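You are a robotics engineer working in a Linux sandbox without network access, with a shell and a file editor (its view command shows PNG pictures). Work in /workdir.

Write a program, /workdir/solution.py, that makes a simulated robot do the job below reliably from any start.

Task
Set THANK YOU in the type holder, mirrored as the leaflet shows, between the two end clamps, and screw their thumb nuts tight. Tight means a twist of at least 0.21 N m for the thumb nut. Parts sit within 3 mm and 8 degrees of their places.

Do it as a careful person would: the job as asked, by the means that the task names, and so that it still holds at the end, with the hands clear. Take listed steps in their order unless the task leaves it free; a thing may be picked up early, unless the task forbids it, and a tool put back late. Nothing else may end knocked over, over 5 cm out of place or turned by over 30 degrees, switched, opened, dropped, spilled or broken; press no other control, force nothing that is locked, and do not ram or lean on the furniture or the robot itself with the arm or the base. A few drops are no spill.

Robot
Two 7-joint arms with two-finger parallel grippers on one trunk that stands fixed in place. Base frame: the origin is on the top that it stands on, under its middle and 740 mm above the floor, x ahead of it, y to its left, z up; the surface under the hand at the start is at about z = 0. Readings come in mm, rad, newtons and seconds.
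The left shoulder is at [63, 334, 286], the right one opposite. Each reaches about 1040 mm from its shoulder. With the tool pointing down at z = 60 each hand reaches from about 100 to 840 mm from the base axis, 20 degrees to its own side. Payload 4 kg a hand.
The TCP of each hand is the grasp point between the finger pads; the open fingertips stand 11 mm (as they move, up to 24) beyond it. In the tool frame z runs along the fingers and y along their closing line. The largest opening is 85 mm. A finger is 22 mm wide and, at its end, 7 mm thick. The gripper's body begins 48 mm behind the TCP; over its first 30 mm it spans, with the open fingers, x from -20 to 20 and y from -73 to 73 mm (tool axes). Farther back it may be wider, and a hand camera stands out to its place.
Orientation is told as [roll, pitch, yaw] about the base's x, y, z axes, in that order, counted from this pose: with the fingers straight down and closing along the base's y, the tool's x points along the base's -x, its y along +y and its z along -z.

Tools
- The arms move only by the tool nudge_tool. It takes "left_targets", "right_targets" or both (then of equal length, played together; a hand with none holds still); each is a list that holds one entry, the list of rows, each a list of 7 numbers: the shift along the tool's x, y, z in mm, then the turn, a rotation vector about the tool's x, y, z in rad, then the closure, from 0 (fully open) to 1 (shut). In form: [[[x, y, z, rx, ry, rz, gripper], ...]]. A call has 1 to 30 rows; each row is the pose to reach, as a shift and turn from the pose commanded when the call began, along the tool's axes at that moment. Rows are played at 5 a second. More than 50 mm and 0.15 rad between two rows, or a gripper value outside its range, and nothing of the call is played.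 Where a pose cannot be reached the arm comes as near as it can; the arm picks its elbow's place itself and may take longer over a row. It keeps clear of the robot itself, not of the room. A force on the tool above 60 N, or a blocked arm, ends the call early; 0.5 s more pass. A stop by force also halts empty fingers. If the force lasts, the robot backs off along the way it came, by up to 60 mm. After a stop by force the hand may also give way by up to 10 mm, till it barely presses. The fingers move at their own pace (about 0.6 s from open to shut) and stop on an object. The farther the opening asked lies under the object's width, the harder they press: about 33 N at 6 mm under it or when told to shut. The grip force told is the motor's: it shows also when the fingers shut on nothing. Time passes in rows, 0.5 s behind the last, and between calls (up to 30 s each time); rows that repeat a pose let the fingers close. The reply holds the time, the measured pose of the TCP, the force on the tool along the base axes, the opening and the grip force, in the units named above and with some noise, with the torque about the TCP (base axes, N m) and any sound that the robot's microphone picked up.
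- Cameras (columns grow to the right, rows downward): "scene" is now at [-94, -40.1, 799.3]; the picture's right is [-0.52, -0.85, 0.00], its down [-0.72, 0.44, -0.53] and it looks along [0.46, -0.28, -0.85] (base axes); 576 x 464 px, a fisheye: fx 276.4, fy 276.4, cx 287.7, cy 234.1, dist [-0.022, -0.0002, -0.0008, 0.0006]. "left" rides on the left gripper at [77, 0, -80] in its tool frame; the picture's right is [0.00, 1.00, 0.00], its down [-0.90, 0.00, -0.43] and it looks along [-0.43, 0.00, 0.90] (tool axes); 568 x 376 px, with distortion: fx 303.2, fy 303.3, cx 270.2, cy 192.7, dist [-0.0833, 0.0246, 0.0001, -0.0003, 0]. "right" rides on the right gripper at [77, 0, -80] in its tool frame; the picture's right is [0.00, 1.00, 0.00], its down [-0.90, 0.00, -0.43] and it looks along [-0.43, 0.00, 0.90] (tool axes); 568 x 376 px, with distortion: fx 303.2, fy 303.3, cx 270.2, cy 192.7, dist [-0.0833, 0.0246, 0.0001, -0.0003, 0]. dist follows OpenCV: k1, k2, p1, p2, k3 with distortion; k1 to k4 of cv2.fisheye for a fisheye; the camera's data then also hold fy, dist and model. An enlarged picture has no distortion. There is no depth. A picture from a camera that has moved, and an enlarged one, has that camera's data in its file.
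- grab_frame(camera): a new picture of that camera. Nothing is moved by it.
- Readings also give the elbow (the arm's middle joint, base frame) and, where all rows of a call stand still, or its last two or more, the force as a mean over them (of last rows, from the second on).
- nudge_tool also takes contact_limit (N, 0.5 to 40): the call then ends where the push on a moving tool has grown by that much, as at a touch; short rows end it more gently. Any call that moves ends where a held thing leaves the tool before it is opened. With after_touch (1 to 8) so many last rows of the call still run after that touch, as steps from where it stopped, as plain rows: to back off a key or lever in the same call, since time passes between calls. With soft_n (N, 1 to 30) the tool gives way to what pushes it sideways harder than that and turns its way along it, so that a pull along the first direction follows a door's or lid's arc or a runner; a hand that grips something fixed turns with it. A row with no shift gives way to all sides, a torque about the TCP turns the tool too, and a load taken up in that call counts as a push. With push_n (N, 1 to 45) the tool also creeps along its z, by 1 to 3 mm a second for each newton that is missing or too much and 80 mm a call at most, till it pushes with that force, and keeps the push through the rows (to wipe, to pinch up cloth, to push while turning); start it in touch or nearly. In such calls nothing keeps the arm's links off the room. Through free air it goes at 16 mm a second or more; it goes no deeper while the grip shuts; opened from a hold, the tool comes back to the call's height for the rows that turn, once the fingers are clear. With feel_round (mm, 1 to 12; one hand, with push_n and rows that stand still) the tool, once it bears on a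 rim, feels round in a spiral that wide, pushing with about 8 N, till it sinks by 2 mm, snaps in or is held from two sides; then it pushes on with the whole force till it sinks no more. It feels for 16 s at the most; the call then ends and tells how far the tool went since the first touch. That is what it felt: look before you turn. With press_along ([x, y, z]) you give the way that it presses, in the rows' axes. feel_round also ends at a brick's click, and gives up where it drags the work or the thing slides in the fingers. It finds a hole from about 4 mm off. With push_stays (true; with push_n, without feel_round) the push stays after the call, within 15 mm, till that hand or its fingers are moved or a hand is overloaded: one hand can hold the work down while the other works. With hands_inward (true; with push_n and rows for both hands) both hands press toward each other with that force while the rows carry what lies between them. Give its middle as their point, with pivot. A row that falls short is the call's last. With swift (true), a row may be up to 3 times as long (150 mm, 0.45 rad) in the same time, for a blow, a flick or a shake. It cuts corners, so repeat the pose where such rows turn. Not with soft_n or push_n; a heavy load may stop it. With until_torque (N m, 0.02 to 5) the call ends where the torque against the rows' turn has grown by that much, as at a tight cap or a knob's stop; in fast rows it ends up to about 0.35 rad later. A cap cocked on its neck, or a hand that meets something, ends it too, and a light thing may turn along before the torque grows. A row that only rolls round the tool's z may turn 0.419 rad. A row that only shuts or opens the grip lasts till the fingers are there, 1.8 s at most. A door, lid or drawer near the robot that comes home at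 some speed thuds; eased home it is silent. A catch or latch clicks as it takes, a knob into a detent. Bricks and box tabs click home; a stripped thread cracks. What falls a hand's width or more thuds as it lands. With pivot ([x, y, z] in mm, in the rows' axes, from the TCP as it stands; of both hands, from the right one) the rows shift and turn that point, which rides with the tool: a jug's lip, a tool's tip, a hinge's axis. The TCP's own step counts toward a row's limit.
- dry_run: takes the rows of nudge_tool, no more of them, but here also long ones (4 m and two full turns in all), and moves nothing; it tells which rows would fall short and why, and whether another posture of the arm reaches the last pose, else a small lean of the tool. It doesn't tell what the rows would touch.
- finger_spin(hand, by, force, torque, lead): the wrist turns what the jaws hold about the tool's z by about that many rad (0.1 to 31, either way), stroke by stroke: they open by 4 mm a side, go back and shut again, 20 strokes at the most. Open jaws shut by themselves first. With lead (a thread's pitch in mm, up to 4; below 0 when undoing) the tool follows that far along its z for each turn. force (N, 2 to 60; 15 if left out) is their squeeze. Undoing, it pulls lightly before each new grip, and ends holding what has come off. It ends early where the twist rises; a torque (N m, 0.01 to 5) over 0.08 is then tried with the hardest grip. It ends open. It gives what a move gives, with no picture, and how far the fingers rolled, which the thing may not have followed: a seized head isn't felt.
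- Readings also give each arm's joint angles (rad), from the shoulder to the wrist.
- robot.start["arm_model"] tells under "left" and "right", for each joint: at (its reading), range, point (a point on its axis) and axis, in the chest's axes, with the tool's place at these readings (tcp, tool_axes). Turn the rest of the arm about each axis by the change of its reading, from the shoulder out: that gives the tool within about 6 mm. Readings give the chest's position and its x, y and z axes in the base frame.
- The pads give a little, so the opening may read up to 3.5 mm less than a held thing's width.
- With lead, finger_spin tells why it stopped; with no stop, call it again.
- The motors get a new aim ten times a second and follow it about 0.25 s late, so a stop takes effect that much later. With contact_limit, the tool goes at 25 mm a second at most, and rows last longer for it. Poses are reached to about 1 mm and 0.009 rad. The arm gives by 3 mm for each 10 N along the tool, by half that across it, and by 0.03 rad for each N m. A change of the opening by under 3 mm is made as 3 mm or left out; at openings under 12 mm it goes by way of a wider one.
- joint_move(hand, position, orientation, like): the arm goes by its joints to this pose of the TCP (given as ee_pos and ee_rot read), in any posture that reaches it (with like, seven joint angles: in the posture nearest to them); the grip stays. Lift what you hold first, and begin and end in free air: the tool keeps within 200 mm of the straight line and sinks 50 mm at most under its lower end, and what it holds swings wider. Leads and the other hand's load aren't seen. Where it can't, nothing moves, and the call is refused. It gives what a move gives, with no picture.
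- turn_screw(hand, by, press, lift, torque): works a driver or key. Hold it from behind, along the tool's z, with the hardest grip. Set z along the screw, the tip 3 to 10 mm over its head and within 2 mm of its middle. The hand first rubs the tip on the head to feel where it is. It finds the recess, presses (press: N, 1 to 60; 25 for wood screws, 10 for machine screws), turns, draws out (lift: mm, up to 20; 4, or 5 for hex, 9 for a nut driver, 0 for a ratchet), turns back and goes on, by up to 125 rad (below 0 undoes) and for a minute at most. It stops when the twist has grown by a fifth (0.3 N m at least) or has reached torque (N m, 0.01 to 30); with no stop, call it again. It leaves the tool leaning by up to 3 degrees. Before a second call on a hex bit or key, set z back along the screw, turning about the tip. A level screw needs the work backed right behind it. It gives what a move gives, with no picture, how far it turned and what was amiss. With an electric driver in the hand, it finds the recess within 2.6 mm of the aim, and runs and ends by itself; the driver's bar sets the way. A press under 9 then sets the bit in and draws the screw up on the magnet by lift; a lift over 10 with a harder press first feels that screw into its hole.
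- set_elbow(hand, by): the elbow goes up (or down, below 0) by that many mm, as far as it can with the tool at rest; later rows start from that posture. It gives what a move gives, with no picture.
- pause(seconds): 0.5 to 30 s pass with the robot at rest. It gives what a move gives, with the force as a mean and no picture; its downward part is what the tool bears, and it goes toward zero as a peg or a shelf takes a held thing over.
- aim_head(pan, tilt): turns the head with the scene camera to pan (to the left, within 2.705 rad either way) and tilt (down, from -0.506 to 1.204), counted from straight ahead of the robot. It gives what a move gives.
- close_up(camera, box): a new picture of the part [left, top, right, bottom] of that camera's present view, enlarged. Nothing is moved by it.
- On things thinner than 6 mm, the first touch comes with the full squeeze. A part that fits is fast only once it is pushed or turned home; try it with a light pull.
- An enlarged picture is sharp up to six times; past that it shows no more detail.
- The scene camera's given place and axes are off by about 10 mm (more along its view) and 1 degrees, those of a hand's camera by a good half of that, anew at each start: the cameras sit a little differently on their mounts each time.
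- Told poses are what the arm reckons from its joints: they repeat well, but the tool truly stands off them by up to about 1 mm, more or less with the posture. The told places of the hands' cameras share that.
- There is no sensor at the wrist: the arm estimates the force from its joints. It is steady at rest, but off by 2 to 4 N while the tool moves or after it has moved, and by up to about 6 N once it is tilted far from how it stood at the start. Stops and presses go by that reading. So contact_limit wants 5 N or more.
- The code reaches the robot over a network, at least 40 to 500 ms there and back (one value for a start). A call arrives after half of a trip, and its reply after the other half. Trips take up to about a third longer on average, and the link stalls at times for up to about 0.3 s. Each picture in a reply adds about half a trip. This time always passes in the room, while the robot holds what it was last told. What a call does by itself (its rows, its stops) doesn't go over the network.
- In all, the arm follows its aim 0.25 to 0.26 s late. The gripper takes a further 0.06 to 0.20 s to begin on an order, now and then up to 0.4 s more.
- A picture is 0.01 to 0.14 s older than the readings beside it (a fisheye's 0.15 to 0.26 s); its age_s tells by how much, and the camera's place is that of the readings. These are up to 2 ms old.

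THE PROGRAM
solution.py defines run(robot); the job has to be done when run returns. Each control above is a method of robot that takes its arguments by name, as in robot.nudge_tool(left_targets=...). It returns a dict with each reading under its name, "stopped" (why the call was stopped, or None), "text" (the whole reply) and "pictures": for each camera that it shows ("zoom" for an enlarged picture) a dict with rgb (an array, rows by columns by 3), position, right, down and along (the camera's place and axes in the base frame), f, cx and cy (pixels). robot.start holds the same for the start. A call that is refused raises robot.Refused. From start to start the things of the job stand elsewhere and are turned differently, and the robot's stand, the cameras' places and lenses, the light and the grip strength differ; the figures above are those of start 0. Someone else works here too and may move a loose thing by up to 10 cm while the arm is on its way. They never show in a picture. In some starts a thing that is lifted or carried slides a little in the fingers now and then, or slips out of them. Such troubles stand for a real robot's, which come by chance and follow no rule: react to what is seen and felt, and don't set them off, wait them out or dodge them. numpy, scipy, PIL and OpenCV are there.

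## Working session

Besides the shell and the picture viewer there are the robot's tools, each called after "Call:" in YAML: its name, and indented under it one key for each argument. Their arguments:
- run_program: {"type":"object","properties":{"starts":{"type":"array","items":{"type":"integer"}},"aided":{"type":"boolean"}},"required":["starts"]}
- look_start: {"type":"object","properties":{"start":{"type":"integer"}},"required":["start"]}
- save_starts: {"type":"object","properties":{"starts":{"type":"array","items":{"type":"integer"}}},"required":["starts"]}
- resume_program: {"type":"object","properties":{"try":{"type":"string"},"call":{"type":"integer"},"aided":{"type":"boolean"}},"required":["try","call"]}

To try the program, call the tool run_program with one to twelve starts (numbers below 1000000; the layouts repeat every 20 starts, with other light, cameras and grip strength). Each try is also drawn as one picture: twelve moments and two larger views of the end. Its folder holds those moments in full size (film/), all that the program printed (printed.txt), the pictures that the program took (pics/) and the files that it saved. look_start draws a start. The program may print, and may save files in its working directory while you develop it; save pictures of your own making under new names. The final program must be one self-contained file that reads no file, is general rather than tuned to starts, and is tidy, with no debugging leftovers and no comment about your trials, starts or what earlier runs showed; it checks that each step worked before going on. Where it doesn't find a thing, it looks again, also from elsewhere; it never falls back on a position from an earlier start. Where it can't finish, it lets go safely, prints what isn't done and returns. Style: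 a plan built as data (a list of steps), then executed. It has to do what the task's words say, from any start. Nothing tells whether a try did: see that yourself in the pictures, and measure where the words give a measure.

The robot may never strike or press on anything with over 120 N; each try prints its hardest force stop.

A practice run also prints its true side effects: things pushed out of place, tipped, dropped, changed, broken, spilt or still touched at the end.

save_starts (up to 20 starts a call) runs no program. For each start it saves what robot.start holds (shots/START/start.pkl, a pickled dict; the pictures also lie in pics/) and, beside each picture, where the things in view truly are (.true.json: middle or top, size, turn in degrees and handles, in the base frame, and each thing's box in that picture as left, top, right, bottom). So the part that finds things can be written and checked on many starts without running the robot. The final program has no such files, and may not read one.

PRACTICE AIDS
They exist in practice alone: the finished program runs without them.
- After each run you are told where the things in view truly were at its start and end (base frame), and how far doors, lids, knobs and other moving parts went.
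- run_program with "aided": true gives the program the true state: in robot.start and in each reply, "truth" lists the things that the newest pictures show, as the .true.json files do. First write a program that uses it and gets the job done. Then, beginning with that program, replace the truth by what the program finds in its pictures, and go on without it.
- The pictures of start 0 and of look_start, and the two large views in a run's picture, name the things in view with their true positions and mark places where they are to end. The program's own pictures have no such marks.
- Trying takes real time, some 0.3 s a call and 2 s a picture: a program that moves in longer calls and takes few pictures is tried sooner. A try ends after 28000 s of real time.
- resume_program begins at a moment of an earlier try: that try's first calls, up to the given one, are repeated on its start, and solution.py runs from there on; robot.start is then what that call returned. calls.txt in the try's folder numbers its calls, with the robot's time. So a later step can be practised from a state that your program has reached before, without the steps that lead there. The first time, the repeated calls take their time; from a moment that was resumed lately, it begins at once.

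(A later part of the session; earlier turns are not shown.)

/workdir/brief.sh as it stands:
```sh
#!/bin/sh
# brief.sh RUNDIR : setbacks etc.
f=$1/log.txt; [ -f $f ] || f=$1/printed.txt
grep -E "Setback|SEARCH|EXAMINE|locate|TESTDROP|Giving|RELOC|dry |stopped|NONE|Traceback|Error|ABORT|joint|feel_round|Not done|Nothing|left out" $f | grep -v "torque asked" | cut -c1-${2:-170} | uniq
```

Call:
run_program:
  starts: [52,53,54,56,57,58,59,120,125,126,128,129]
  aided: true

```text
start 52: the program ran to its end; ended at 416 s after 245 calls; force stops 0; side effects: none; picture: runs/026_start52/film.png
truly, at the start (base frame, mm): letter t block middle [249.0, -50.0, 14.0], turned -48.0 degrees; letter h block middle [315.0, 515.0, 14.0], turned -42.0 degrees; letter a block middle [293.0, 285.0, 14.0], turned 132.0 degrees; letter n block middle [603.0, 300.0, 14.0], turned -10.0 degrees; letter k block middle [192.0, 207.0, 14.0], turned -41.0 degrees; heart block middle [375.0, 369.0, 14.0], turned 142.0 degrees; letter y block middle [228.0, 243.0, 14.0], turned -158.0 degrees; letter o block middle [803.0, 394.0, 14.0], turned -55.0 degrees; letter u block middle [97.0, -43.0, 14.0], turned 45.0 degrees; heart block middle [355.0, 310.0, 14.0], turned -166.0 degrees; end clamp middle [618.0, 440.0, 5.0], turned 29.0 degrees; end clamp middle [130.0, 64.0, 5.0], turned 147.0 degrees; thumb nut middle [748.0, 342.0, 7.0], turned -147.0 degrees; thumb nut middle [172.0, -95.0, 7.0], turned -153.0 degrees; leaflet middle [505.0, -6.0, 133.0], turned -132.0 degrees
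truly, at the end (base frame, mm): letter t block middle [249.0, -50.0, 14.0], turned -48.0 degrees; letter h block middle [315.0, 515.0, 14.0], turned -42.0 degrees; letter a block middle [425.0, 209.0, 26.0], turned -135.0 degrees; letter n block middle [443.0, 227.0, 26.0], turned 45.0 degrees; letter k block middle [460.0, 245.0, 26.0], turned -135.0 degrees; heart block middle [375.0, 369.0, 14.0], turned 142.0 degrees; letter y block middle [228.0, 243.0, 14.0], turned -158.0 degrees; letter o block middle [803.0, 394.0, 14.0], turned -55.0 degrees; letter u block middle [97.0, -43.0, 14.0], turned 45.0 degrees; heart block middle [355.0, 310.0, 14.0], turned -166.0 degrees; end clamp middle [470.0, 294.0, 17.0], turned 45.0 degrees; end clamp middle [342.0, 167.0, 17.0], turned -135.0 degrees; thumb nut middle [477.0, 301.0, 36.0], turned -148.0 degrees; thumb nut middle [335.0, 160.0, 36.0], turned -147.0 degrees; leaflet middle [505.0, -6.0, 133.0], turned -132.0 degrees
71 Setback: the fingers did not get hold of the clamp.
83 TESTDROP clamp [-176.    2.   92.]
130 TESTDROP clamp [137. -35.  92.]
223 TESTDROP nut [194.  51.  92.]
end 245 415.8

start 53: the program ran to its end; ended at 415 s after 265 calls; force stops 0; side effects: none; picture: runs/026_start53/film.png
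truly, at the start (base frame, mm): letter t block middle [404.0, -390.0, 14.0], turned -66.0 degrees; letter h block middle [380.0, 115.0, 14.0], turned -7.0 degrees; letter a block middle [557.0, -455.0, 14.0], turned 33.0 degrees; letter n block middle [268.0, -325.0, 14.0], turned -92.0 degrees; letter k block middle [385.0, -515.0, 14.0], turned 87.0 degrees; heart block middle [246.0, -257.0, 14.0], turned 175.0 degrees; letter y block middle [240.0, -405.0, 14.0], turned 37.0 degrees; letter o block middle [295.0, -74.0, 14.0], turned 53.0 degrees; letter u block middle [682.0, -310.0, 14.0], turned -55.0 degrees; heart block middle [582.0, -282.0, 14.0], turned -106.0 degrees; end clamp middle [133.0, 7.0, 5.0], turned 123.0 degrees; end clamp middle [576.0, -610.0, 5.0], turned 10.0 degrees; thumb nut middle [224.0, -43.0, 7.0], turned -172.0 degrees; thumb nut middle [736.0, -471.0, 7.0], turned 38.0 degrees; leaflet middle [619.0, -56.0, 133.0], turned -46.0 degrees
truly, at the end (base frame, mm): letter t block middle [404.0, -390.0, 14.0], turned -66.0 degrees; letter h block middle [380.0, 115.0, 14.0], turned -7.0 degrees; letter a block middle [426.0, -210.0, 26.0], turned -46.0 degrees; letter n block middle [409.0, -193.0, 26.0], turned -45.0 degrees; letter k block middle [392.0, -176.0, 26.0], turned -45.0 degrees; heart block middle [246.0, -257.0, 14.0], turned 175.0 degrees; letter y block middle [240.0, -405.0, 14.0], turned 37.0 degrees; letter o block middle [295.0, -74.0, 14.0], turned 53.0 degrees; letter u block middle [682.0, -310.0, 14.0], turned -55.0 degrees; heart block middle [582.0, -282.0, 14.0], turned -106.0 degrees; end clamp middle [470.0, -294.0, 17.0], turned -45.0 degrees; end clamp middle [343.0, -168.0, 17.0], turned 135.0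 degrees; thumb nut middle [335.0, -160.0, 36.0], turned -172.0 degrees; thumb nut middle [477.0, -301.0, 36.0], turned 82.0 degrees; leaflet middle [619.0, -56.0, 133.0], turned -46.0 degrees
65 TESTDROP clamp [107.  27.  92.]
78 Setback: the fingers did not get hold of the clamp.
106 TESTDROP clamp [-318.   35.   92.]
141 TESTDROP K [ 8.  4. 91.]
end 265 414.8

start 54: the program ran to its end; ended at 615 s after 370 calls; force stops 0; side effects: none; picture: runs/026_start54/film.png
truly, at the start (base frame, mm): letter t block middle [430.0, -80.0, 14.0], turned -35.0 degrees; letter h block middle [367.0, -313.0, 14.0], turned -89.0 degrees; letter a block middle [523.0, -365.0, 14.0], turned -84.0 degrees; letter n block middle [254.0, -331.0, 14.0], turned 136.0 degrees; letter k block middle [556.0, -315.0, 14.0], turned -171.0 degrees; heart block middle [333.0, 74.0, 14.0], turned 121.0 degrees; letter y block middle [359.0, -386.0, 14.0], turned -15.0 degrees; letter o block middle [251.0, -143.0, 14.0], turned 25.0 degrees; letter u block middle [575.0, -243.0, 14.0], turned 33.0 degrees; heart block middle [513.0, -160.0, 14.0], turned -137.0 degrees; end clamp middle [180.0, -61.0, 5.0], turned 84.0 degrees; end clamp middle [576.0, -446.0, 5.0], turned -116.0 degrees; thumb nut middle [351.0, 149.0, 7.0], turned -47.0 degrees; thumb nut middle [663.0, -337.0, 7.0], turned -72.0 degrees; leaflet middle [596.0, -40.0, 133.0], turned -45.0 degrees
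truly, at the end (base frame, mm): letter t block middle [430.0, -80.0, 14.0], turned -35.0 degrees; letter h block middle [367.0, -313.0, 14.0], turned -89.0 degrees; letter a block middle [426.0, -210.0, 26.0], turned -45.0 degrees; letter n block middle [408.0, -193.0, 26.0], turned 136.0 degrees; letter k block middle [391.0, -176.0, 26.0], turned -44.0 degrees; heart block middle [333.0, 74.0, 14.0], turned 121.0 degrees; letter y block middle [359.0, -386.0, 14.0], turned -15.0 degrees; letter o block middle [254.0, -157.0, 14.0], turned 7.0 degrees; letter u block middle [575.0, -243.0, 14.0], turned 33.0 degrees; heart block middle [513.0, -160.0, 14.0], turned -137.0 degrees; end clamp middle [342.0, -167.0, 17.0], turned 135.0 degrees; end clamp middle [469.0, -294.0, 17.0], turned -45.0 degrees; thumb nut middle [477.0, -301.0, 36.0], turned -47.0 degrees; thumb nut middle [335.0, -160.0, 36.0], turned 2.0 degrees
70 TESTDROP clamp [-180.  -23.   91.]
99 TESTDROP clamp [100.   0.  92.]
112 Setback: the clamp does not sit in the fingers as it should.
141 TESTDROP K [52. 52. 92.]
215 TESTDROP N [-20. -53.  92.]
267 Setback: the fingers did not get hold of the N.
end 370 614.9

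start 56: the program ran to its end; ended at 576 s after 354 calls; force stops 0; side effects: none; picture: runs/026_start56/film.png
truly, at the start (base frame, mm): letter t block middle [411.0, -201.0, 14.0], turned -33.0 degrees; letter h block middle [107.0, 128.0, 14.0], turned -172.0 degrees; letter a block middle [302.0, -379.0, 14.0], turned 89.0 degrees; letter n block middle [282.0, -50.0, 14.0], turned -154.0 degrees; letter k block middle [240.0, -474.0, 14.0], turned -4.0 degrees; heart block middle [161.0, -240.0, 14.0], turned 76.0 degrees; letter y block middle [331.0, -204.0, 14.0], turned 109.0 degrees; letter o block middle [-64.0, -66.0, 14.0], turned -68.0 degrees; letter u block middle [344.0, -76.0, 14.0], turned 22.0 degrees; heart block middle [277.0, 12.0, 14.0], turned -47.0 degrees; end clamp middle [-51.0, 151.0, 5.0], turned -119.0 degrees; end clamp middle [531.0, -348.0, 5.0], turned -45.0 degrees; thumb nut middle [37.0, 232.0, 7.0], turned 97.0 degrees; thumb nut middle [583.0, -267.0, 7.0], turned 137.0 degrees; leaflet middle [399.0, 88.0, 133.0], turned -46.0 degrees
truly, at the end (base frame, mm): letter t block middle [411.0, -201.0, 14.0], turned -33.0 degrees; letter h block middle [107.0, 128.0, 14.0], turned -172.0 degrees; letter a block middle [213.0, -69.0, 26.0], turned -45.0 degrees; letter n block middle [196.0, -51.0, 26.0], turned 135.0 degrees; letter k block middle [179.0, -35.0, 26.0], turned -45.0 degrees; heart block middle [161.0, -240.0, 14.0], turned 76.0 degrees; letter y block middle [331.0, -204.0, 14.0], turned 109.0 degrees; letter o block middle [-64.0, -66.0, 14.0], turned -68.0 degrees; letter u block middle [331.0, -78.0, 14.0], turned -9.0 degrees; heart block middle [277.0, 12.0, 14.0],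 turned -47.0 degrees; end clamp middle [257.0, -153.0, 17.0], turned -45.0 degrees; end clamp middle [131.0, -26.0, 17.0], turned 135.0 degrees; thumb nut middle [264.0, -160.0, 36.0], turned 38.0 degrees; thumb nut middle [123.0, -18.0, 36.0], turned -140.0 degrees
111 TESTDROP K [376. -96.  92.]
197 TESTDROP A [ 202. -118.   92.]
285 TESTDROP nut [ 67. 121. 163.]
327 Setback: the left arm cannot go the way that was planned.
end 354 575.8

start 57: the program ran to its end; ended at 600 s after 359 calls; force stops 0; side effects: none; picture: runs/026_start57/film.png
truly, at the start (base frame, mm): letter t block middle [264.0, -449.0, 14.0], turned -11.0 degrees; letter h block middle [439.0, -114.0, 14.0], turned -84.0 degrees; letter a block middle [497.0, -166.0, 14.0], turned 157.0 degrees; letter n block middle [38.0, -147.0, 14.0], turned 4.0 degrees; letter k block middle [536.0, -243.0, 14.0], turned -81.0 degrees; heart block middle [171.0, -21.0, 14.0], turned -67.0 degrees; letter y block middle [362.0, -439.0, 14.0], turned -116.0 degrees; letter o block middle [213.0, 72.0, 14.0], turned -160.0 degrees; letter u block middle [639.0, -456.0, 14.0], turned 177.0 degrees; heart block middle [192.0, -202.0, 14.0], turned -140.0 degrees; end clamp middle [98.0, 100.0, 5.0], turned 72.0 degrees; end clamp middle [486.0, -398.0, 5.0], turned -43.0 degrees; thumb nut middle [185.0, 126.0, 7.0], turned -123.0 degrees; thumb nut middle [683.0, -299.0, 7.0], turned -94.0 degrees; leaflet middle [468.0, 59.0, 133.0], turned -44.0 degrees
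truly, at the end (base frame, mm): letter t block middle [264.0, -449.0, 14.0], turned -11.0 degrees; letter h block middle [439.0, -114.0, 14.0], turned -84.0 degrees; letter a block middle [355.0, -139.0, 26.0], turned -45.0 degrees; letter n block middle [337.0, -122.0, 26.0], turned -45.0 degrees; letter k block middle [320.0, -104.0, 26.0], turned -45.0 degrees; heart block middle [171.0, -21.0, 14.0], turned -67.0 degrees; letter y block middle [362.0, -439.0, 14.0], turned -116.0 degrees; letter o block middle [202.0, 90.0, 14.0], turned -158.0 degrees; letter u block middle [639.0, -456.0, 14.0], turned 177.0 degrees; heart block middle [192.0, -202.0, 14.0], turned -140.0 degrees; end clamp middle [399.0, -223.0, 17.0], turned -45.0 degrees; end clamp middle [271.0, -96.0, 17.0], turned 135.0 degrees; thumb nut middle [264.0, -89.0, 36.0], turned -109.0 degrees; thumb nut middle [406.0, -231.0, 36.0], turned 0.0 degrees
66 TESTDROP clamp [-41.  21.  92.]
107 TESTDROP clamp [-33.  71.  92.]
117 Setback: there is no way to take the clamp.
126 Setback: there is no way to take the clamp.
150 TESTDROP K [82. 78. 92.]
179 TESTDROP N [-107. -105.   93.]
238 TESTDROP nut [-126.   23.   92.]
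264 TESTDROP nut [161.  51.  92.]
end 359 599.5

start 58: the program ran to its end; ended at 729 s after 396 calls; force stops 0; side effects: none; picture: runs/026_start58/film.png
truly, at the start (base frame, mm): letter t block middle [586.0, -487.0, 14.0], turned 179.0 degrees; letter h block middle [328.0, -306.0, 14.0], turned 38.0 degrees; letter a block middle [476.0, -298.0, 14.0], turned 109.0 degrees; letter n block middle [163.0, -98.0, 14.0], turned 141.0 degrees; letter k block middle [608.0, -407.0, 14.0], turned -88.0 degrees; heart block middle [204.0, 193.0, 14.0], turned 114.0 degrees; letter y block middle [305.0, -462.0, 14.0], turned 43.0 degrees; letter o block middle [65.0, -119.0, 14.0], turned 5.0 degrees; letter u block middle [228.0, -230.0, 14.0], turned -80.0 degrees; heart block middle [51.0, 221.0, 14.0], turned -156.0 degrees; end clamp middle [123.0, 114.0, 5.0], turned 144.0 degrees; end clamp middle [498.0, -401.0, 5.0], turned -66.0 degrees; thumb nut middle [253.0, 115.0, 7.0], turned -112.0 degrees; thumb nut middle [701.0, -334.0, 7.0], turned -108.0 degrees; leaflet middle [509.0, -61.0, 133.0], turned -41.0 degrees
truly, at the end (base frame, mm): letter t block middle [586.0, -487.0, 14.0], turned 179.0 degrees; letter h block middle [328.0, -306.0, 14.0], turned 38.0 degrees; letter a block middle [355.0, -140.0, 26.0], turned -45.0 degrees; letter n block middle [337.0, -122.0, 26.0], turned 135.0 degrees; letter k block middle [321.0, -105.0, 26.0], turned -45.0 degrees; heart block middle [204.0, 193.0, 14.0], turned 114.0 degrees; letter y block middle [305.0, -462.0, 14.0], turned 43.0 degrees; letter o block middle [65.0, -119.0, 14.0], turned 5.0 degrees; letter u block middle [228.0, -230.0, 14.0], turned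 -80.0 degrees; heart block middle [51.0, 221.0, 14.0], turned -156.0 degrees; end clamp middle [271.0, -96.0, 17.0], turned 136.0 degrees; end clamp middle [398.0, -223.0, 17.0], turned -45.0 degrees; thumb nut middle [264.0, -89.0, 36.0], turned -112.0 degrees; thumb nut middle [406.0, -230.0, 36.0], turned -86.0 degrees; leaflet middle [509.0, -61.0, 133.0], turned -41.0 degrees
65 TESTDROP clamp [-100.    0.   92.]
105 TESTDROP K [-11.  35. 104.]
233 TESTDROP N [-24.  26.  92.]
288 TESTDROP A [66. 32. 92.]
368 TESTDROP nut [215.  35. 143.]
378 Setback: there is no way to take the nut.
end 396 729.3

start 59: the program ran to its end; ended at 698 s after 380 calls; force stops 0; side effects: none; picture: runs/026_start59/film.png
truly, at the start (base frame, mm): letter t block middle [231.0, -500.0, 14.0], turned -19.0 degrees; letter h block middle [387.0, -308.0, 14.0], turned 114.0 degrees; letter a block middle [189.0, -277.0, 14.0], turned 112.0 degrees; letter n block middle [166.0, -206.0, 14.0], turned 95.0 degrees; letter k block middle [337.0, -453.0, 14.0], turned -52.0 degrees; heart block middle [477.0, 71.0, 14.0], turned -130.0 degrees; letter y block middle [278.0, -391.0, 14.0], turned 70.0 degrees; letter o block middle [390.0, -95.0, 14.0], turned -144.0 degrees; letter u block middle [470.0, -541.0, 14.0], turned -109.0 degrees; heart block middle [270.0, -22.0, 14.0], turned 75.0 degrees; end clamp middle [139.0, 174.0, 5.0], turned 110.0 degrees; end clamp middle [299.0, -615.0, 5.0], turned -157.0 degrees; thumb nut middle [245.0, 51.0, 7.0], turned 127.0 degrees; thumb nut middle [428.0, -609.0, 7.0], turned -29.0 degrees; leaflet middle [543.0, -200.0, 133.0], turned -90.0 degrees
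truly, at the end (base frame, mm): letter t block middle [231.0, -500.0, 14.0], turned -19.0 degrees; letter h block middle [389.0, -308.0, 14.0], turned 114.0 degrees; letter a block middle [189.0, -277.0, 14.0], turned 112.0 degrees; letter n block middle [166.0, -206.0, 14.0], turned 95.0 degrees; letter k block middle [430.0, -209.0, 14.0], turned -163.0 degrees; heart block middle [477.0, 71.0, 14.0], turned -130.0 degrees; letter y block middle [278.0, -391.0, 14.0], turned 70.0 degrees; letter o block middle [390.0, -95.0, 14.0], turned -144.0 degrees; letter u block middle [470.0, -541.0, 14.0], turned -109.0 degrees; heart block middle [268.0, -17.0, 14.0], turned 84.0 degrees; end clamp middle [274.0, -110.0, 17.0], turned 90.0 degrees; end clamp middle [274.0, -289.0, 17.0], turned -90.0 degrees; thumb nut middle [245.0, 51.0, 7.0], turned 127.0 degrees; thumb nut middle [428.0, -609.0, 7.0], turned -29.0 degrees; leaflet middle [543.0, -200.0, 133.0], turned -90.0 degrees
74 TESTDROP clamp [-100.   -0.   91.]
130 TESTDROP clamp [-64.  51. 106.]
168 TESTDROP K [20. 66. 92.]
243 Setback: there is no way to take the K.
257 Setback: there is no way to take the K.
269 Setback: there is no way to take the K.
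281 Setback: there is no way to take the K.
293 Setback: there is no way to take the K.
305 Setback: there is no way to take the K.
317 Setback: there is no way to take the K.
329 Setback: there is no way to take the K.
344 Setback: there is no way to take the K.
356 Setback: there is no way to take the K.
368 Setback: there is no way to take the K.
380 Setback: there is no way to take the K.
end 380 698.1

start 120: the program ran to its end; ended at 517 s after 355 calls; force stops 0; side effects: none; picture: runs/026_start120/film.png
truly, at the start (base frame, mm): letter t block middle [427.0, -95.0, 14.0], turned -58.0 degrees; letter h block middle [298.0, -328.0, 14.0], turned -151.0 degrees; letter a block middle [525.0, -255.0, 14.0], turned -43.0 degrees; letter n block middle [388.0, -63.0, 14.0], turned -153.0 degrees; letter k block middle [476.0, -165.0, 14.0], turned 167.0 degrees; heart block middle [133.0, -184.0, 14.0], turned -84.0 degrees; letter y block middle [378.0, -347.0, 14.0], turned 139.0 degrees; letter o block middle [253.0, 26.0, 14.0], turned 22.0 degrees; letter u block middle [634.0, -362.0, 14.0], turned 137.0 degrees; heart block middle [92.0, -43.0, 14.0], turned -113.0 degrees; end clamp middle [59.0, 102.0, 5.0], turned 118.0 degrees; end clamp middle [582.0, -515.0, 5.0], turned 55.0 degrees; thumb nut middle [164.0, 72.0, 7.0], turned 103.0 degrees; thumb nut middle [774.0, -341.0, 7.0], turned 119.0 degrees; leaflet middle [496.0, 35.0, 133.0], turned -45.0 degrees
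truly, at the end (base frame, mm): letter t block middle [429.0, -93.0, 14.0], turned -55.0 degrees; letter h block middle [298.0, -328.0, 14.0], turned -151.0 degrees; letter a block middle [390.0, -175.0, 26.0], turned -45.0 degrees; letter n block middle [373.0, -158.0, 26.0], turned -45.0 degrees; letter k block middle [356.0, -141.0, 26.0], turned -45.0 degrees; heart block middle [133.0, -184.0, 14.0], turned -84.0 degrees; letter y block middle [378.0, -347.0, 14.0], turned 139.0 degrees; letter o block middle [258.0, 18.0, 14.0], turned 35.0 degrees; letter u block middle [634.0, -362.0, 14.0], turned 137.0 degrees; heart block middle [92.0, -43.0, 14.0], turned -113.0 degrees; end clamp middle [308.0, -132.0, 17.0], turned 135.0 degrees; end clamp middle [435.0, -258.0, 17.0], turned -45.0 degrees; thumb nut middle [300.0, -124.0, 36.0], turned 136.0 degrees; thumb nut middle [441.0, -266.0, 36.0], turned 121.0 degrees; leaflet middle [496.0, 35.0, 133.0], turned -45.0 degrees
71 TESTDROP clamp [-200.   35.   92.]
84 Setback: the clamp does not sit in the fingers as it should.
113 TESTDROP clamp [203.  -2.  92.]
123 Setback: the fingers did not get hold of the clamp.
150 TESTDROP K [-24.  49.  92.]
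223 TESTDROP N [-49.  63.  92.]
265 TESTDROP A [71. 54. 92.]
278 Setback: the A does not sit in the fingers as it should.
end 355 516.8

start 125: the program ran to its end; ended at 365 s after 234 calls; force stops 0; side effects: none; picture: runs/026_start125/film.png
truly, at the start (base frame, mm): letter t block middle [308.0, -265.0, 14.0], turned -82.0 degrees; letter h block middle [703.0, 309.0, 14.0], turned 53.0 degrees; letter a block middle [289.0, -55.0, 14.0], turned -20.0 degrees; letter n block middle [540.0, 201.0, 14.0], turned 40.0 degrees; letter k block middle [170.0, 85.0, 14.0], turned 61.0 degrees; heart block middle [479.0, 145.0, 14.0], turned -74.0 degrees; letter y block middle [11.0, 171.0, 14.0], turned -144.0 degrees; letter o block middle [572.0, 248.0, 14.0], turned 54.0 degrees; letter u block middle [321.0, 1.0, 14.0], turned 28.0 degrees; heart block middle [393.0, 332.0, 14.0], turned -26.0 degrees; end clamp middle [502.0, 438.0, 5.0], turned 127.0 degrees; end clamp middle [92.0, -95.0, 5.0], turned -108.0 degrees; thumb nut middle [688.0, 398.0, 7.0], turned 155.0 degrees; thumb nut middle [184.0, -40.0, 7.0], turned 169.0 degrees; leaflet middle [525.0, -30.0, 133.0], turned -135.0 degrees
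truly, at the end (base frame, mm): letter t block middle [308.0, -265.0, 14.0], turned -82.0 degrees; letter h block middle [703.0, 309.0, 14.0], turned 53.0 degrees; letter a block middle [356.0, 140.0, 26.0], turned -135.0 degrees; letter n block middle [373.0, 158.0, 26.0], turned 46.0 degrees; letter k block middle [390.0, 175.0, 26.0], turned -134.0 degrees; heart block middle [479.0, 145.0, 14.0], turned -74.0 degrees; letter y block middle [11.0, 171.0, 14.0], turned -144.0 degrees; letter o block middle [572.0, 248.0, 14.0], turned 54.0 degrees; letter u block middle [321.0, 1.0, 14.0], turned 28.0 degrees; heart block middle [393.0, 332.0, 14.0], turned -26.0 degrees; end clamp middle [398.0, 224.0, 17.0], turned 45.0 degrees; end clamp middle [272.0, 96.0, 17.0], turned -135.0 degrees; thumb nut middle [264.0, 89.0, 36.0], turned -169.0 degrees; thumb nut middle [406.0, 231.0, 36.0], turned 178.0 degrees; leaflet middle [525.0, -30.0, 133.0], turned -135.0 degrees
93 TESTDROP K [ 0. -4. 92.]
146 TESTDROP N [-108.   87.   92.]
end 234 365.0

start 126: the program ran to its end; ended at 790 s after 457 calls; force stops 0; side effects: none; picture: runs/026_start126/film.png
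truly, at the start (base frame, mm): letter t block middle [394.0, -374.0, 14.0], turned 144.0 degrees; letter h block middle [25.0, -254.0, 14.0], turned -155.0 degrees; letter a block middle [387.0, -59.0, 14.0], turned 1.0 degrees; letter n block middle [485.0, -139.0, 14.0], turned 66.0 degrees; letter k block middle [245.0, -325.0, 14.0], turned -121.0 degrees; heart block middle [105.0, 151.0, 14.0], turned 161.0 degrees; letter y block middle [471.0, -345.0, 14.0], turned -24.0 degrees; letter o block middle [127.0, -100.0, 14.0], turned -144.0 degrees; letter u block middle [681.0, -344.0, 14.0], turned -133.0 degrees; heart block middle [253.0, 84.0, 14.0], turned 157.0 degrees; end clamp middle [144.0, 33.0, 5.0], turned 124.0 degrees; end clamp middle [558.0, -514.0, 5.0], turned -74.0 degrees; thumb nut middle [145.0, 241.0, 7.0], turned 153.0 degrees; thumb nut middle [559.0, -360.0, 7.0], turned 176.0 degrees; leaflet middle [543.0, 16.0, 133.0], turned -47.0 degrees
truly, at the end (base frame, mm): letter t block middle [394.0, -374.0, 14.0], turned 144.0 degrees; letter h block middle [25.0, -254.0, 14.0], turned -155.0 degrees; letter a block middle [355.0, -140.0, 26.0], turned -45.0 degrees; letter n block middle [338.0, -122.0, 26.0], turned 136.0 degrees; letter k block middle [320.0, -104.0, 26.0], turned -45.0 degrees; heart block middle [105.0, 151.0, 14.0], turned 161.0 degrees; letter y block middle [471.0, -345.0, 14.0], turned -24.0 degrees; letter o block middle [127.0, -100.0, 14.0], turned -144.0 degrees; letter u block middle [681.0, -344.0, 14.0], turned -133.0 degrees; heart block middle [253.0, 84.0, 14.0], turned 157.0 degrees; end clamp middle [399.0, -222.0, 17.0], turned -45.0 degrees; end clamp middle [271.0, -96.0, 17.0], turned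 136.0 degrees; thumb nut middle [406.0, -230.0, 36.0], turned -5.0 degrees; thumb nut middle [264.0, -89.0, 36.0], turned 175.0 degrees; leaflet middle [543.0, 16.0, 133.0], turned -47.0 degrees
122 TESTDROP K [  2. -46.  92.]
151 TESTDROP N [ 4. 46. 92.]
202 Setback: the spot on the table is taken.
235 TESTDROP A [-5. 42. 92.]
327 TESTDROP nut [47. 36. 97.]
end 457 789.7

start 128: the program ran to its end; ended at 524 s after 318 calls; force stops 0; side effects: none; picture: runs/026_start128/film.png
truly, at the start (base frame, mm): letter t block middle [539.0, -185.0, 14.0], turned 21.0 degrees; letter h block middle [111.0, 25.0, 14.0], turned -154.0 degrees; letter a block middle [184.0, -216.0, 14.0], turned 74.0 degrees; letter n block middle [111.0, -67.0, 14.0], turned 133.0 degrees; letter k block middle [269.0, -383.0, 14.0], turned -23.0 degrees; heart block middle [216.0, 153.0, 14.0], turned 8.0 degrees; letter y block middle [624.0, -385.0, 14.0], turned 123.0 degrees; letter o block middle [83.0, -156.0, 14.0], turned -11.0 degrees; letter u block middle [516.0, -240.0, 14.0], turned 15.0 degrees; heart block middle [271.0, 62.0, 14.0], turned 117.0 degrees; end clamp middle [-40.0, 102.0, 5.0], turned 120.0 degrees; end clamp middle [490.0, -364.0, 5.0], turned -9.0 degrees; thumb nut middle [-1.0, 249.0, 7.0], turned -99.0 degrees; thumb nut middle [450.0, -227.0, 7.0], turned 41.0 degrees; leaflet middle [454.0, 101.0, 133.0], turned -45.0 degrees
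truly, at the end (base frame, mm): letter t block middle [539.0, -185.0, 14.0], turned 21.0 degrees; letter h block middle [111.0, 25.0, 14.0], turned -154.0 degrees; letter a block middle [284.0, -69.0, 26.0], turned -45.0 degrees; letter n block middle [267.0, -52.0, 26.0], turned 136.0 degrees; letter k block middle [250.0, -34.0, 26.0], turned -45.0 degrees; heart block middle [216.0, 153.0, 14.0], turned 8.0 degrees; letter y block middle [624.0, -385.0, 14.0], turned 123.0 degrees; letter o block middle [83.0, -156.0, 14.0], turned -11.0 degrees; letter u block middle [516.0, -240.0, 14.0], turned 15.0 degrees; heart block middle [271.0, 62.0, 14.0], turned 117.0 degrees; end clamp middle [329.0, -152.0, 17.0], turned -45.0 degrees; end clamp middle [201.0, -25.0, 17.0], turned 135.0 degrees; thumb nut middle [335.0, -160.0, 36.0], turned -74.0 degrees; thumb nut middle [194.0, -18.0, 36.0], turned 60.0 degrees
58 Setback: the fingers did not get hold of the clamp.
68 SLIP right [551.7, -342.0, 91.8]
68 Setback: the right arm did not get through: stopped in row 2 (right hand): the held thing left the t
99 TESTDROP clamp [244. -67. 100.]
137 TESTDROP clamp [-287.   -5.   91.]
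216 TESTDROP A [ 3. 16. 92.]
end 318 524.0

start 129: the program ran to its end; ended at 512 s after 351 calls; force stops 0; side effects: none; picture: runs/026_start129/film.png
truly, at the start (base frame, mm): letter t block middle [254.0, -360.0, 14.0], turned 171.0 degrees; letter h block middle [120.0, -92.0, 14.0], turned -13.0 degrees; letter a block middle [496.0, -322.0, 14.0], turned 96.0 degrees; letter n block middle [271.0, 222.0, 14.0], turned -119.0 degrees; letter k block middle [296.0, -405.0, 14.0], turned 126.0 degrees; heart block middle [163.0, -288.0, 14.0], turned -49.0 degrees; letter y block middle [412.0, -170.0, 14.0], turned -69.0 degrees; letter o block middle [209.0, -79.0, 14.0], turned -140.0 degrees; letter u block middle [473.0, -616.0, 14.0], turned -141.0 degrees; heart block middle [262.0, -59.0, 14.0], turned 69.0 degrees; end clamp middle [68.0, 86.0, 5.0], turned 22.0 degrees; end clamp middle [434.0, -492.0, 5.0], turned -24.0 degrees; thumb nut middle [281.0, 96.0, 7.0], turned 156.0 degrees; thumb nut middle [734.0, -337.0, 7.0], turned 74.0 degrees; leaflet middle [526.0, -84.0, 133.0], turned -47.0 degrees
truly, at the end (base frame, mm): letter t block middle [254.0, -360.0, 14.0], turned 171.0 degrees; letter h block middle [120.0, -92.0, 14.0], turned -13.0 degrees; letter a block middle [354.0, -209.0, 26.0], turned -45.0 degrees; letter n block middle [337.0, -192.0, 26.0], turned 135.0 degrees; letter k block middle [320.0, -175.0, 26.0], turned -45.0 degrees; heart block middle [163.0, -288.0, 14.0], turned -49.0 degrees; letter y block middle [412.0, -170.0, 14.0], turned -69.0 degrees; letter o block middle [209.0, -79.0, 14.0], turned -140.0 degrees; letter u block middle [473.0, -616.0, 14.0], turned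 -141.0 degrees; heart block middle [217.0, -32.0, 14.0], turned 64.0 degrees; end clamp middle [271.0, -167.0, 17.0], turned 136.0 degrees; end clamp middle [399.0, -294.0, 17.0], turned -45.0 degrees; thumb nut middle [264.0, -160.0, 36.0], turned 162.0 degrees; thumb nut middle [406.0, -301.0, 36.0], turned 119.0 degrees; leaflet middle [526.0, -84.0, 133.0], turned -47.0 degrees
69 TESTDROP clamp [-224.   81.   98.]
81 SLIP right [160.9, 104.4, 114.0]
81 Setback: the right arm was stopped on its way: stopped in row 7 (right hand): the held thing left th
111 Setback: the fingers did not get hold of the clamp.
148 TESTDROP heart [-260.   53.   91.]
155 Setback: there is no way to take the clamp.
178 TESTDROP K [ 195. -127.   92.]
269 TESTDROP A [26. 37. 92.]
end 351 511.5
```

```bash
cd /workdir; grep -v "^START" tmp/kin_all.txt | grep -v "views \[6, 6\]" | sort | uniq -c; grep -c START tmp/kin_all.txt; grep -o "wall [0-9]*" tmp/kin_all.txt | sort -k2 -n | head -3; grep -o "cpu [0-9]*" tmp/kin_all.txt | sort -k2 -n | tail -3; grep -c tilt tmp/tip_all.txt; grep "FAILED\|SLOW\|q6 -\|CANT\|   way" tmp/tip_all.txt | sed -E 's/ +/ /g' | cut -c1-220; cat runs/02[356]_*/log.txt | grep -oiE "'[^']*(crack|thud|click|sound|heard|leant|struck)[^']*'" | sed -E 's/[0-9]+/N/g' | sort | uniq -c; cat runs/025_*/log.txt | grep "finge" | sed -E 's/.*\{(.*)\}.* w ([0-9.]+) .*\] [0-9.]+ (\[.*)/\1 \3/' | sed -E 's/[0-9]+\.[0-9]+ rad/N rad/g' | cut -c1-200 | sort | uniq -c | sort -rn | head
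```

```text
9
wall 121
wall 123
wall 131
cpu 23
cpu 24
cpu 28
122
9:0 SLOW N [-374. 216. 14.] tilt 3.1 l:N:-0.7>0.9 l:N:-0.0>0.0 r:N:-0.7>0.9 NOWAY l:N:0.0>0.0 wall 92 q6 0.38 t 83 cpu 170 ways 8
 way left here=True [-305. -204. 92.] [ -1.75 494.15 92. -0.92 0. ] q6 0.83 gap 71 -> [-706. -7. 135.] [ -2.87 245. 135. -0.92 0. ] q6 0.61 others 31
 way left here=True [-305. -204. 92.] [ -1.75 494.15 92. -0.92 0. ] q6 0.83 gap 71 -> [-589. -40. 135.] [ -2.37 245. 135. -0.92 0. ] q6 0.61 others 31
 way left here=True [-305. -204. 92.] [ -1.75 494.15 92. -0.92 0. ] q6 0.83 gap 71 -> [-529. -34. 135.] [ -2.12 245. 135. -0.92 0. ] q6 0.61 others 31
      3 'heard: thud'
      4 'the left upper arm leant on something, up to N N'
      5 'by': 31, 'lead': 1.25, 'force': 15, 'torque': 0.35 ['fingers rolled: 17.104', 'strokes: 6']
      4 'by': 31, 'lead': 1.25, 'force': 40, 'torque': 0.35 ['fingers rolled: 17.279', 'strokes: 6']
      4 'by': 31, 'lead': 1.25, 'force': 40, 'torque': 0.35 ['fingers rolled: 17.104', 'strokes: 6']
      4 'by': 31, 'lead': 1.25, 'force': 15, 'torque': 0.35 ['fingers rolled: 17.279', 'strokes: 6']
      3 'by': 31, 'lead': 1.25, 'force': 40, 'torque': 0.35 ['fingers rolled: 3.875', 'strokes: 3', 'stopped: the twist at the wrist rose to the torque asked for']
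      3 'by': 31, 'lead': 1.25, 'force': 40, 'torque': 0.35 ['fingers rolled: 3.264', 'strokes: 3', 'stopped: the twist at the wrist rose to the torque asked for']
      3 'by': 31, 'lead': 1.25, 'force': 40, 'torque': 0.35 ['fingers rolled: 17.977', 'strokes: 6']
      3 'by': 31, 'lead': 1.25, 'force': 40, 'torque': 0.35 ['fingers rolled: 16.93', 'strokes: 6']
      3 'by': 31, 'lead': 1.25, 'force': 15, 'torque': 0.35 ['fingers rolled: 17.977', 'strokes: 6']
      3 'by': 31, 'lead': 1.25, 'force': 15, 'torque': 0.35 ['fingers rolled: 16.755', 'strokes: 6']
```

```bash
cd /workdir && cat runs/026_*/log.txt | grep "lower ((0, [01].5),)" | sed -E 's/.*lower \(\(0, ([01].5)\),\) -> /\1 /; s/cpu.*//' | awk '{gsub(/[\[\]]/," "); x=$4<0?-$4:$4; print $1, x, $2}' | sort -k1,1 -k2,2n | awk '{printf "%s:%s(%s) ", $1,$2,$3} END{print ""}'; ./brief.sh runs/026_start56 150 | tail -12;  ./brief.sh runs/026_start57 150 | head -14
```

```text
0.5:0.01(0.2) 0.5:0.05(0.3) 0.5:0.06(0.2) 0.5:0.08(0.3) 0.5:0.11(-0.3) 0.5:0.11(0.2) 0.5:0.15(-0.1) 0.5:0.22(0.4) 0.5:0.24(0.0) 0.5:0.26(0.0) 0.5:0.27(-0.3) 0.5:0.28(-0.1) 0.5:0.31(-0.3) 0.5:0.31(0.2) 0.5:0.32(0.1) 0.5:0.35(0.1) 0.5:0.36(-0.1) 0.5:0.38(0.0) 0.5:0.43(0.2) 0.5:0.44(0.2) 0.5:0.46(-0.0) 0.5:0.53(0.0) 0.5:0.54(0.1) 0.5:0.72(0.2) 0.5:0.81(-0.0) 0.5:0.86(0.1) 0.5:0.93(-0.1) 0.5:0.95(0.4) 0.5:0.96(0.2) 0.5:1.02(0.0) 0.5:1.16(-0.3) 0.5:1.2(0.1) 0.5:1.2(0.1) 1.5:0.21(0.0) 1.5:0.28(-0.0) 1.5:0.71(0.6) 
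[198 t317 r882] SEARCH A 1
[204 t325 r896] EXAMINE A [ 349.87 -352.2    13.66]
[218 t345 r948] locate A 4 views seed [ 343.11 -351.61   13.71] -> [ 340.12 -348.61   16.  ] z-axis [-0.99  0.17  0.  ] x-axis [ 0.17  0.99 -0.  ] fil
[218 t345 r954] plan set the A at x -0, y 28: right RELOC pick [ 340.12 -348.61   42.7     2.97    0.  ] put [ 386.32 -301.3    42.48    2.56   -0.  ]
[230 t372 r981] plan set the A at x -0, y 28: left RELOC pick [ 377.35 -295.32   31.49   -0.59   -0.7 ] put [ 243.   -300.69   24.75    0.46    0.87] 
[285 t460 r1076] TESTDROP
Setback: test.
[286 t462 r1077] SEARCH nut 2
[303 t484 r1117] plan screw the nut at x 100, y 0: right RELOC pick [ 35.44 225.4   28.34   7.07  -0.1 ] put [ 56.58 198.8   28.31   6.75  -0.1 ] cpu 
[325 t530 r1199] dry left hand would fall short: row 1, 2, 3 (row 1: the arm would meet the other arm; short by 18.0 mm and 0.035 rad; another posture
[327 t533 r1201] dry left hand would fall short: row 1, 2, 3 (row 1: the arm would meet the other arm; short by 18.0 mm and 0.035 rad; another posture
Setback: the left arm cannot go the way that was planned.
[66 t106 r336] TESTDROP
Setback: test.
[67 t107 r339] SEARCH clamp 2
[70 t109 r350] EXAMINE clamp [ 379.21 -124.65   14.07]
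[82 t129 r429] locate clamp 4 views seed [ 368.6  -118.29   14.07] -> [ 373.6  -123.95   26.8 ] z-axis [0. 0. 1.] x-axis [0.51 0.86 0.  ] filled 0.95 
[107 t181 r554] TESTDROP
Setback: test.
[108 t182 r556] SEARCH clamp 1
[111 t184 r567] plan hang the clamp at x 100, y 0: NONE cpu 0.6
[111 t184 r567] EXAMINE clamp [358.67 -47.58   5.13]
Setback: there is no way to take the clamp.
[117 t194 r597] plan hang the clamp at x 100, y 0: NONE cpu 0.6
[117 t194 r597] EXAMINE clamp [360.8  -46.87   5.14]
Setback: there is no way to take the clamp.
```

```bash
cd /workdir; cat tmp/kin_all.txt | tail -40; ps aux | grep -E "t_job|t_tip|for s in" | head; cat tmp/t_job.py | head -120
```

```text
START 0 rests [20, 74]
  views [6, 6] t 394 cpu 14 wall 131 q6 0.33 end z [450, 330]
START 1 rests [60, 75]
  views [6, 6] t 414 cpu 22 wall 173 q6 0.26 end z [330, 330]
START 2 rests [71, 73]
  views [6, 6] t 440 cpu 19 wall 179 q6 0.28 end z [330, 330]
START 0 rests [20, 74]
  views [6, 6] t 360 cpu 24 wall 123 q6 0.31 end z [135, 330]
START 1 rests [60, 75]
  views [6, 6] t 416 cpu 23 wall 173 q6 0.24 end z [330, 330]
START 2 rests [71, 73]
  views [6, 6] t 470 cpu 28 wall 179 q6 0.29 end z [330, 330]
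START 0 rests [20, 74]
  views [6, 6] t 379 cpu 16 wall 121 q6 0.35 end z [450, 330]
START 1 rests [60, 75]
  views [6, 6] t 389 cpu 16 wall 173 q6 0.28 end z [330, 330]
START 2 rests [71, 73]
  views [6, 6] t 450 cpu 21 wall 179 q6 0.25 end z [330, 330]
agent    10611  0.0  0.1   5260  4212 ?        S    14:05   0:00 sh -c for s in 0 1 2 3 4; do timeout 900 python3 tmp/t_job.py $s 0 1 2 3 4 5 6 7 8 9 10 11 12 13 14 16 17 18 19; done
agent    10613  0.0  0.1   5260  4144 ?        S    14:05   0:00 sh -c for s in 3 4 5; do timeout 1200 python3 tmp/t_tip3.py $s 0 1 2 3 4 5 6 7 8 9 10 11 12 13 14 16 17 18 19; done
agent    10854  0.0  0.0   7696  3240 ?        S    14:35   0:00 timeout 900 python3 tmp/t_job.py 2 0 1 2 3 4 5 6 7 8 9 10 11 12 13 14 16 17 18 19
agent    10875  0.0  0.0   7696  3280 ?        S    14:37   0:00 timeout 1200 python3 tmp/t_tip3.py 5 0 1 2 3 4 5 6 7 8 9 10 11 12 13 14 16 17 18 19
agent    11065  0.0  0.0   4320  2648 ?        S    14:39   0:00 grep -E t_job|t_tip|for s in
"""kinematic dry run of the whole Job logic with true perception"""
import sys; sys.path.insert(0,'/workdir/tmp')
from t_plan import *
T=[0]; LOG=[]; WG=[999,9]
def _set(arm):
    arm.hand=arm.aim=frame(*arm.pose); arm.pose=arm.unwound(arm.aim,arm.senses[1]*arm.joints[6])
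def play(arm,path,**o):
    arm.way_back=[]
    for F in frame(*np.array(path).T):
        for _ in range(3): arm.joints,L=arm.toward(arm.joints,F,True)
        WG[1]=min(WG[1],arm.joints[5])
        WG[0]=min(WG[0],400-apply(inv(arm.job.room.holder),L[:,:3])[:,1].max())
    T[0]+=len(path)/5+.8; arm.pose=np.array(path[-1]); _set(arm)
    g=min(clearance(np.c_[np.array([s.place[:3,3] for s in a.solids()]),[s.radius for s in a.solids()]],b.solids()) for a,b in (arm.both,arm.both[::-1]))
    if g<5: print('   ARMS CLOSE',round(g))
def would_pass(arm,path): return arm.spare(arm.follow(arm.joints,np.array(path),True)[0]).min()>0
def raise_elbow(arm):
    q=arm.posture(arm.pose); T[0]+=1.5
    if arm.spare(q).min()>0: arm.joints=q
def unfold(arm,pose): arm.pose=pose; arm.joints=arm.posture(pose); _set(arm); T[0]+=17
def set_opening(arm,o):
    arm.opening=o; arm.width=o if o else arm.job.want; T[0]+=1.5
Arm.play,Arm.would_pass,Arm.raise_elbow,Arm.unfold,Arm.set_opening=play,would_pass,raise_elbow,unfold,set_opening
Arm.spin=lambda arm,*a: True
class V: picture=1
Arm.look=lambda arm: V
class J(Job):
    def inspect(s,hold): s.want=hold.width; return True
    def check_hold(s): pass
    def check_stand(s,l): pass
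    def take_in(s,*a): pass
    def hang(s,step,goal,depth=2.5): s.lower(goal,(0,0)); s.let_go()
    def verify(s,arm,step,goal): s.lift(arm); s.room.placed[step]=Part(step.kind,goal)
    def examine(s,*a): print("   examine")
    def search(s,kind,n): pass
def go(s,seed):
    arms,room=setup(s); T[0]=0; WG[:]=999,9; t0=time.time()
    if seed: shuffle(room,seed*100+s)
    j=J.__new__(J); j.arms=arms; j.room=room; j.hold=None; j.robot=type("R",(),{"Refused":KeyError})
    for a in arms: a.both=arms; a.job=j
    sol.fit=lambda *a:(None,1,None); sol.trace=lambda *a:None; sol.calibrate=lambda *a:(np.eye(4),room.holder,0); sol.View=lambda *a:V
    print('START',s,'rests',[len(list(room.rests(a))) for a in arms])
    try:
        j.get_ready() if hasattr(j,'get_ready') else [(a.pose[2]<HIGH and a.move(above(a.pose,HIGH)), a.joints[1]<0 and a.unfold(next(p for p in room.rests(a) if p[2]>=330))) for a in arms]
        next(j.views_of(room.holder[:3,3],[HIGH]))
        n={a:len(j.calibrate_hand(a)) for a in sorted(arms,key=lambda a:apart(a.hand,room.holder))}
    except Setback as e: print('survey',e); return
    room.arms=[a for a in arms if n[a]]
    for step in PLAN:
        try: room.parts(step.kind) and j.carry_out(step)
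        except Impasse: print("FAILED",step,[pose_of(p.place) for p in room.parts(step.kind)]); break
    j.finish()
    print('  views',[n[a] for a in arms],'t',round(T[0]),'cpu',round(time.time()-t0),'wall',round(WG[0]),'q6',round(WG[1],2),'end z',[round(a.pose[2]) for a in arms]); sys.stdout.flush()
sol.print=lambda *a: None if a[0].startswith('Done') else print('   ',*a)
if __name__=='__main__':
    for s in sys.argv[2:]: go(int(s),int(sys.argv[1]))
```

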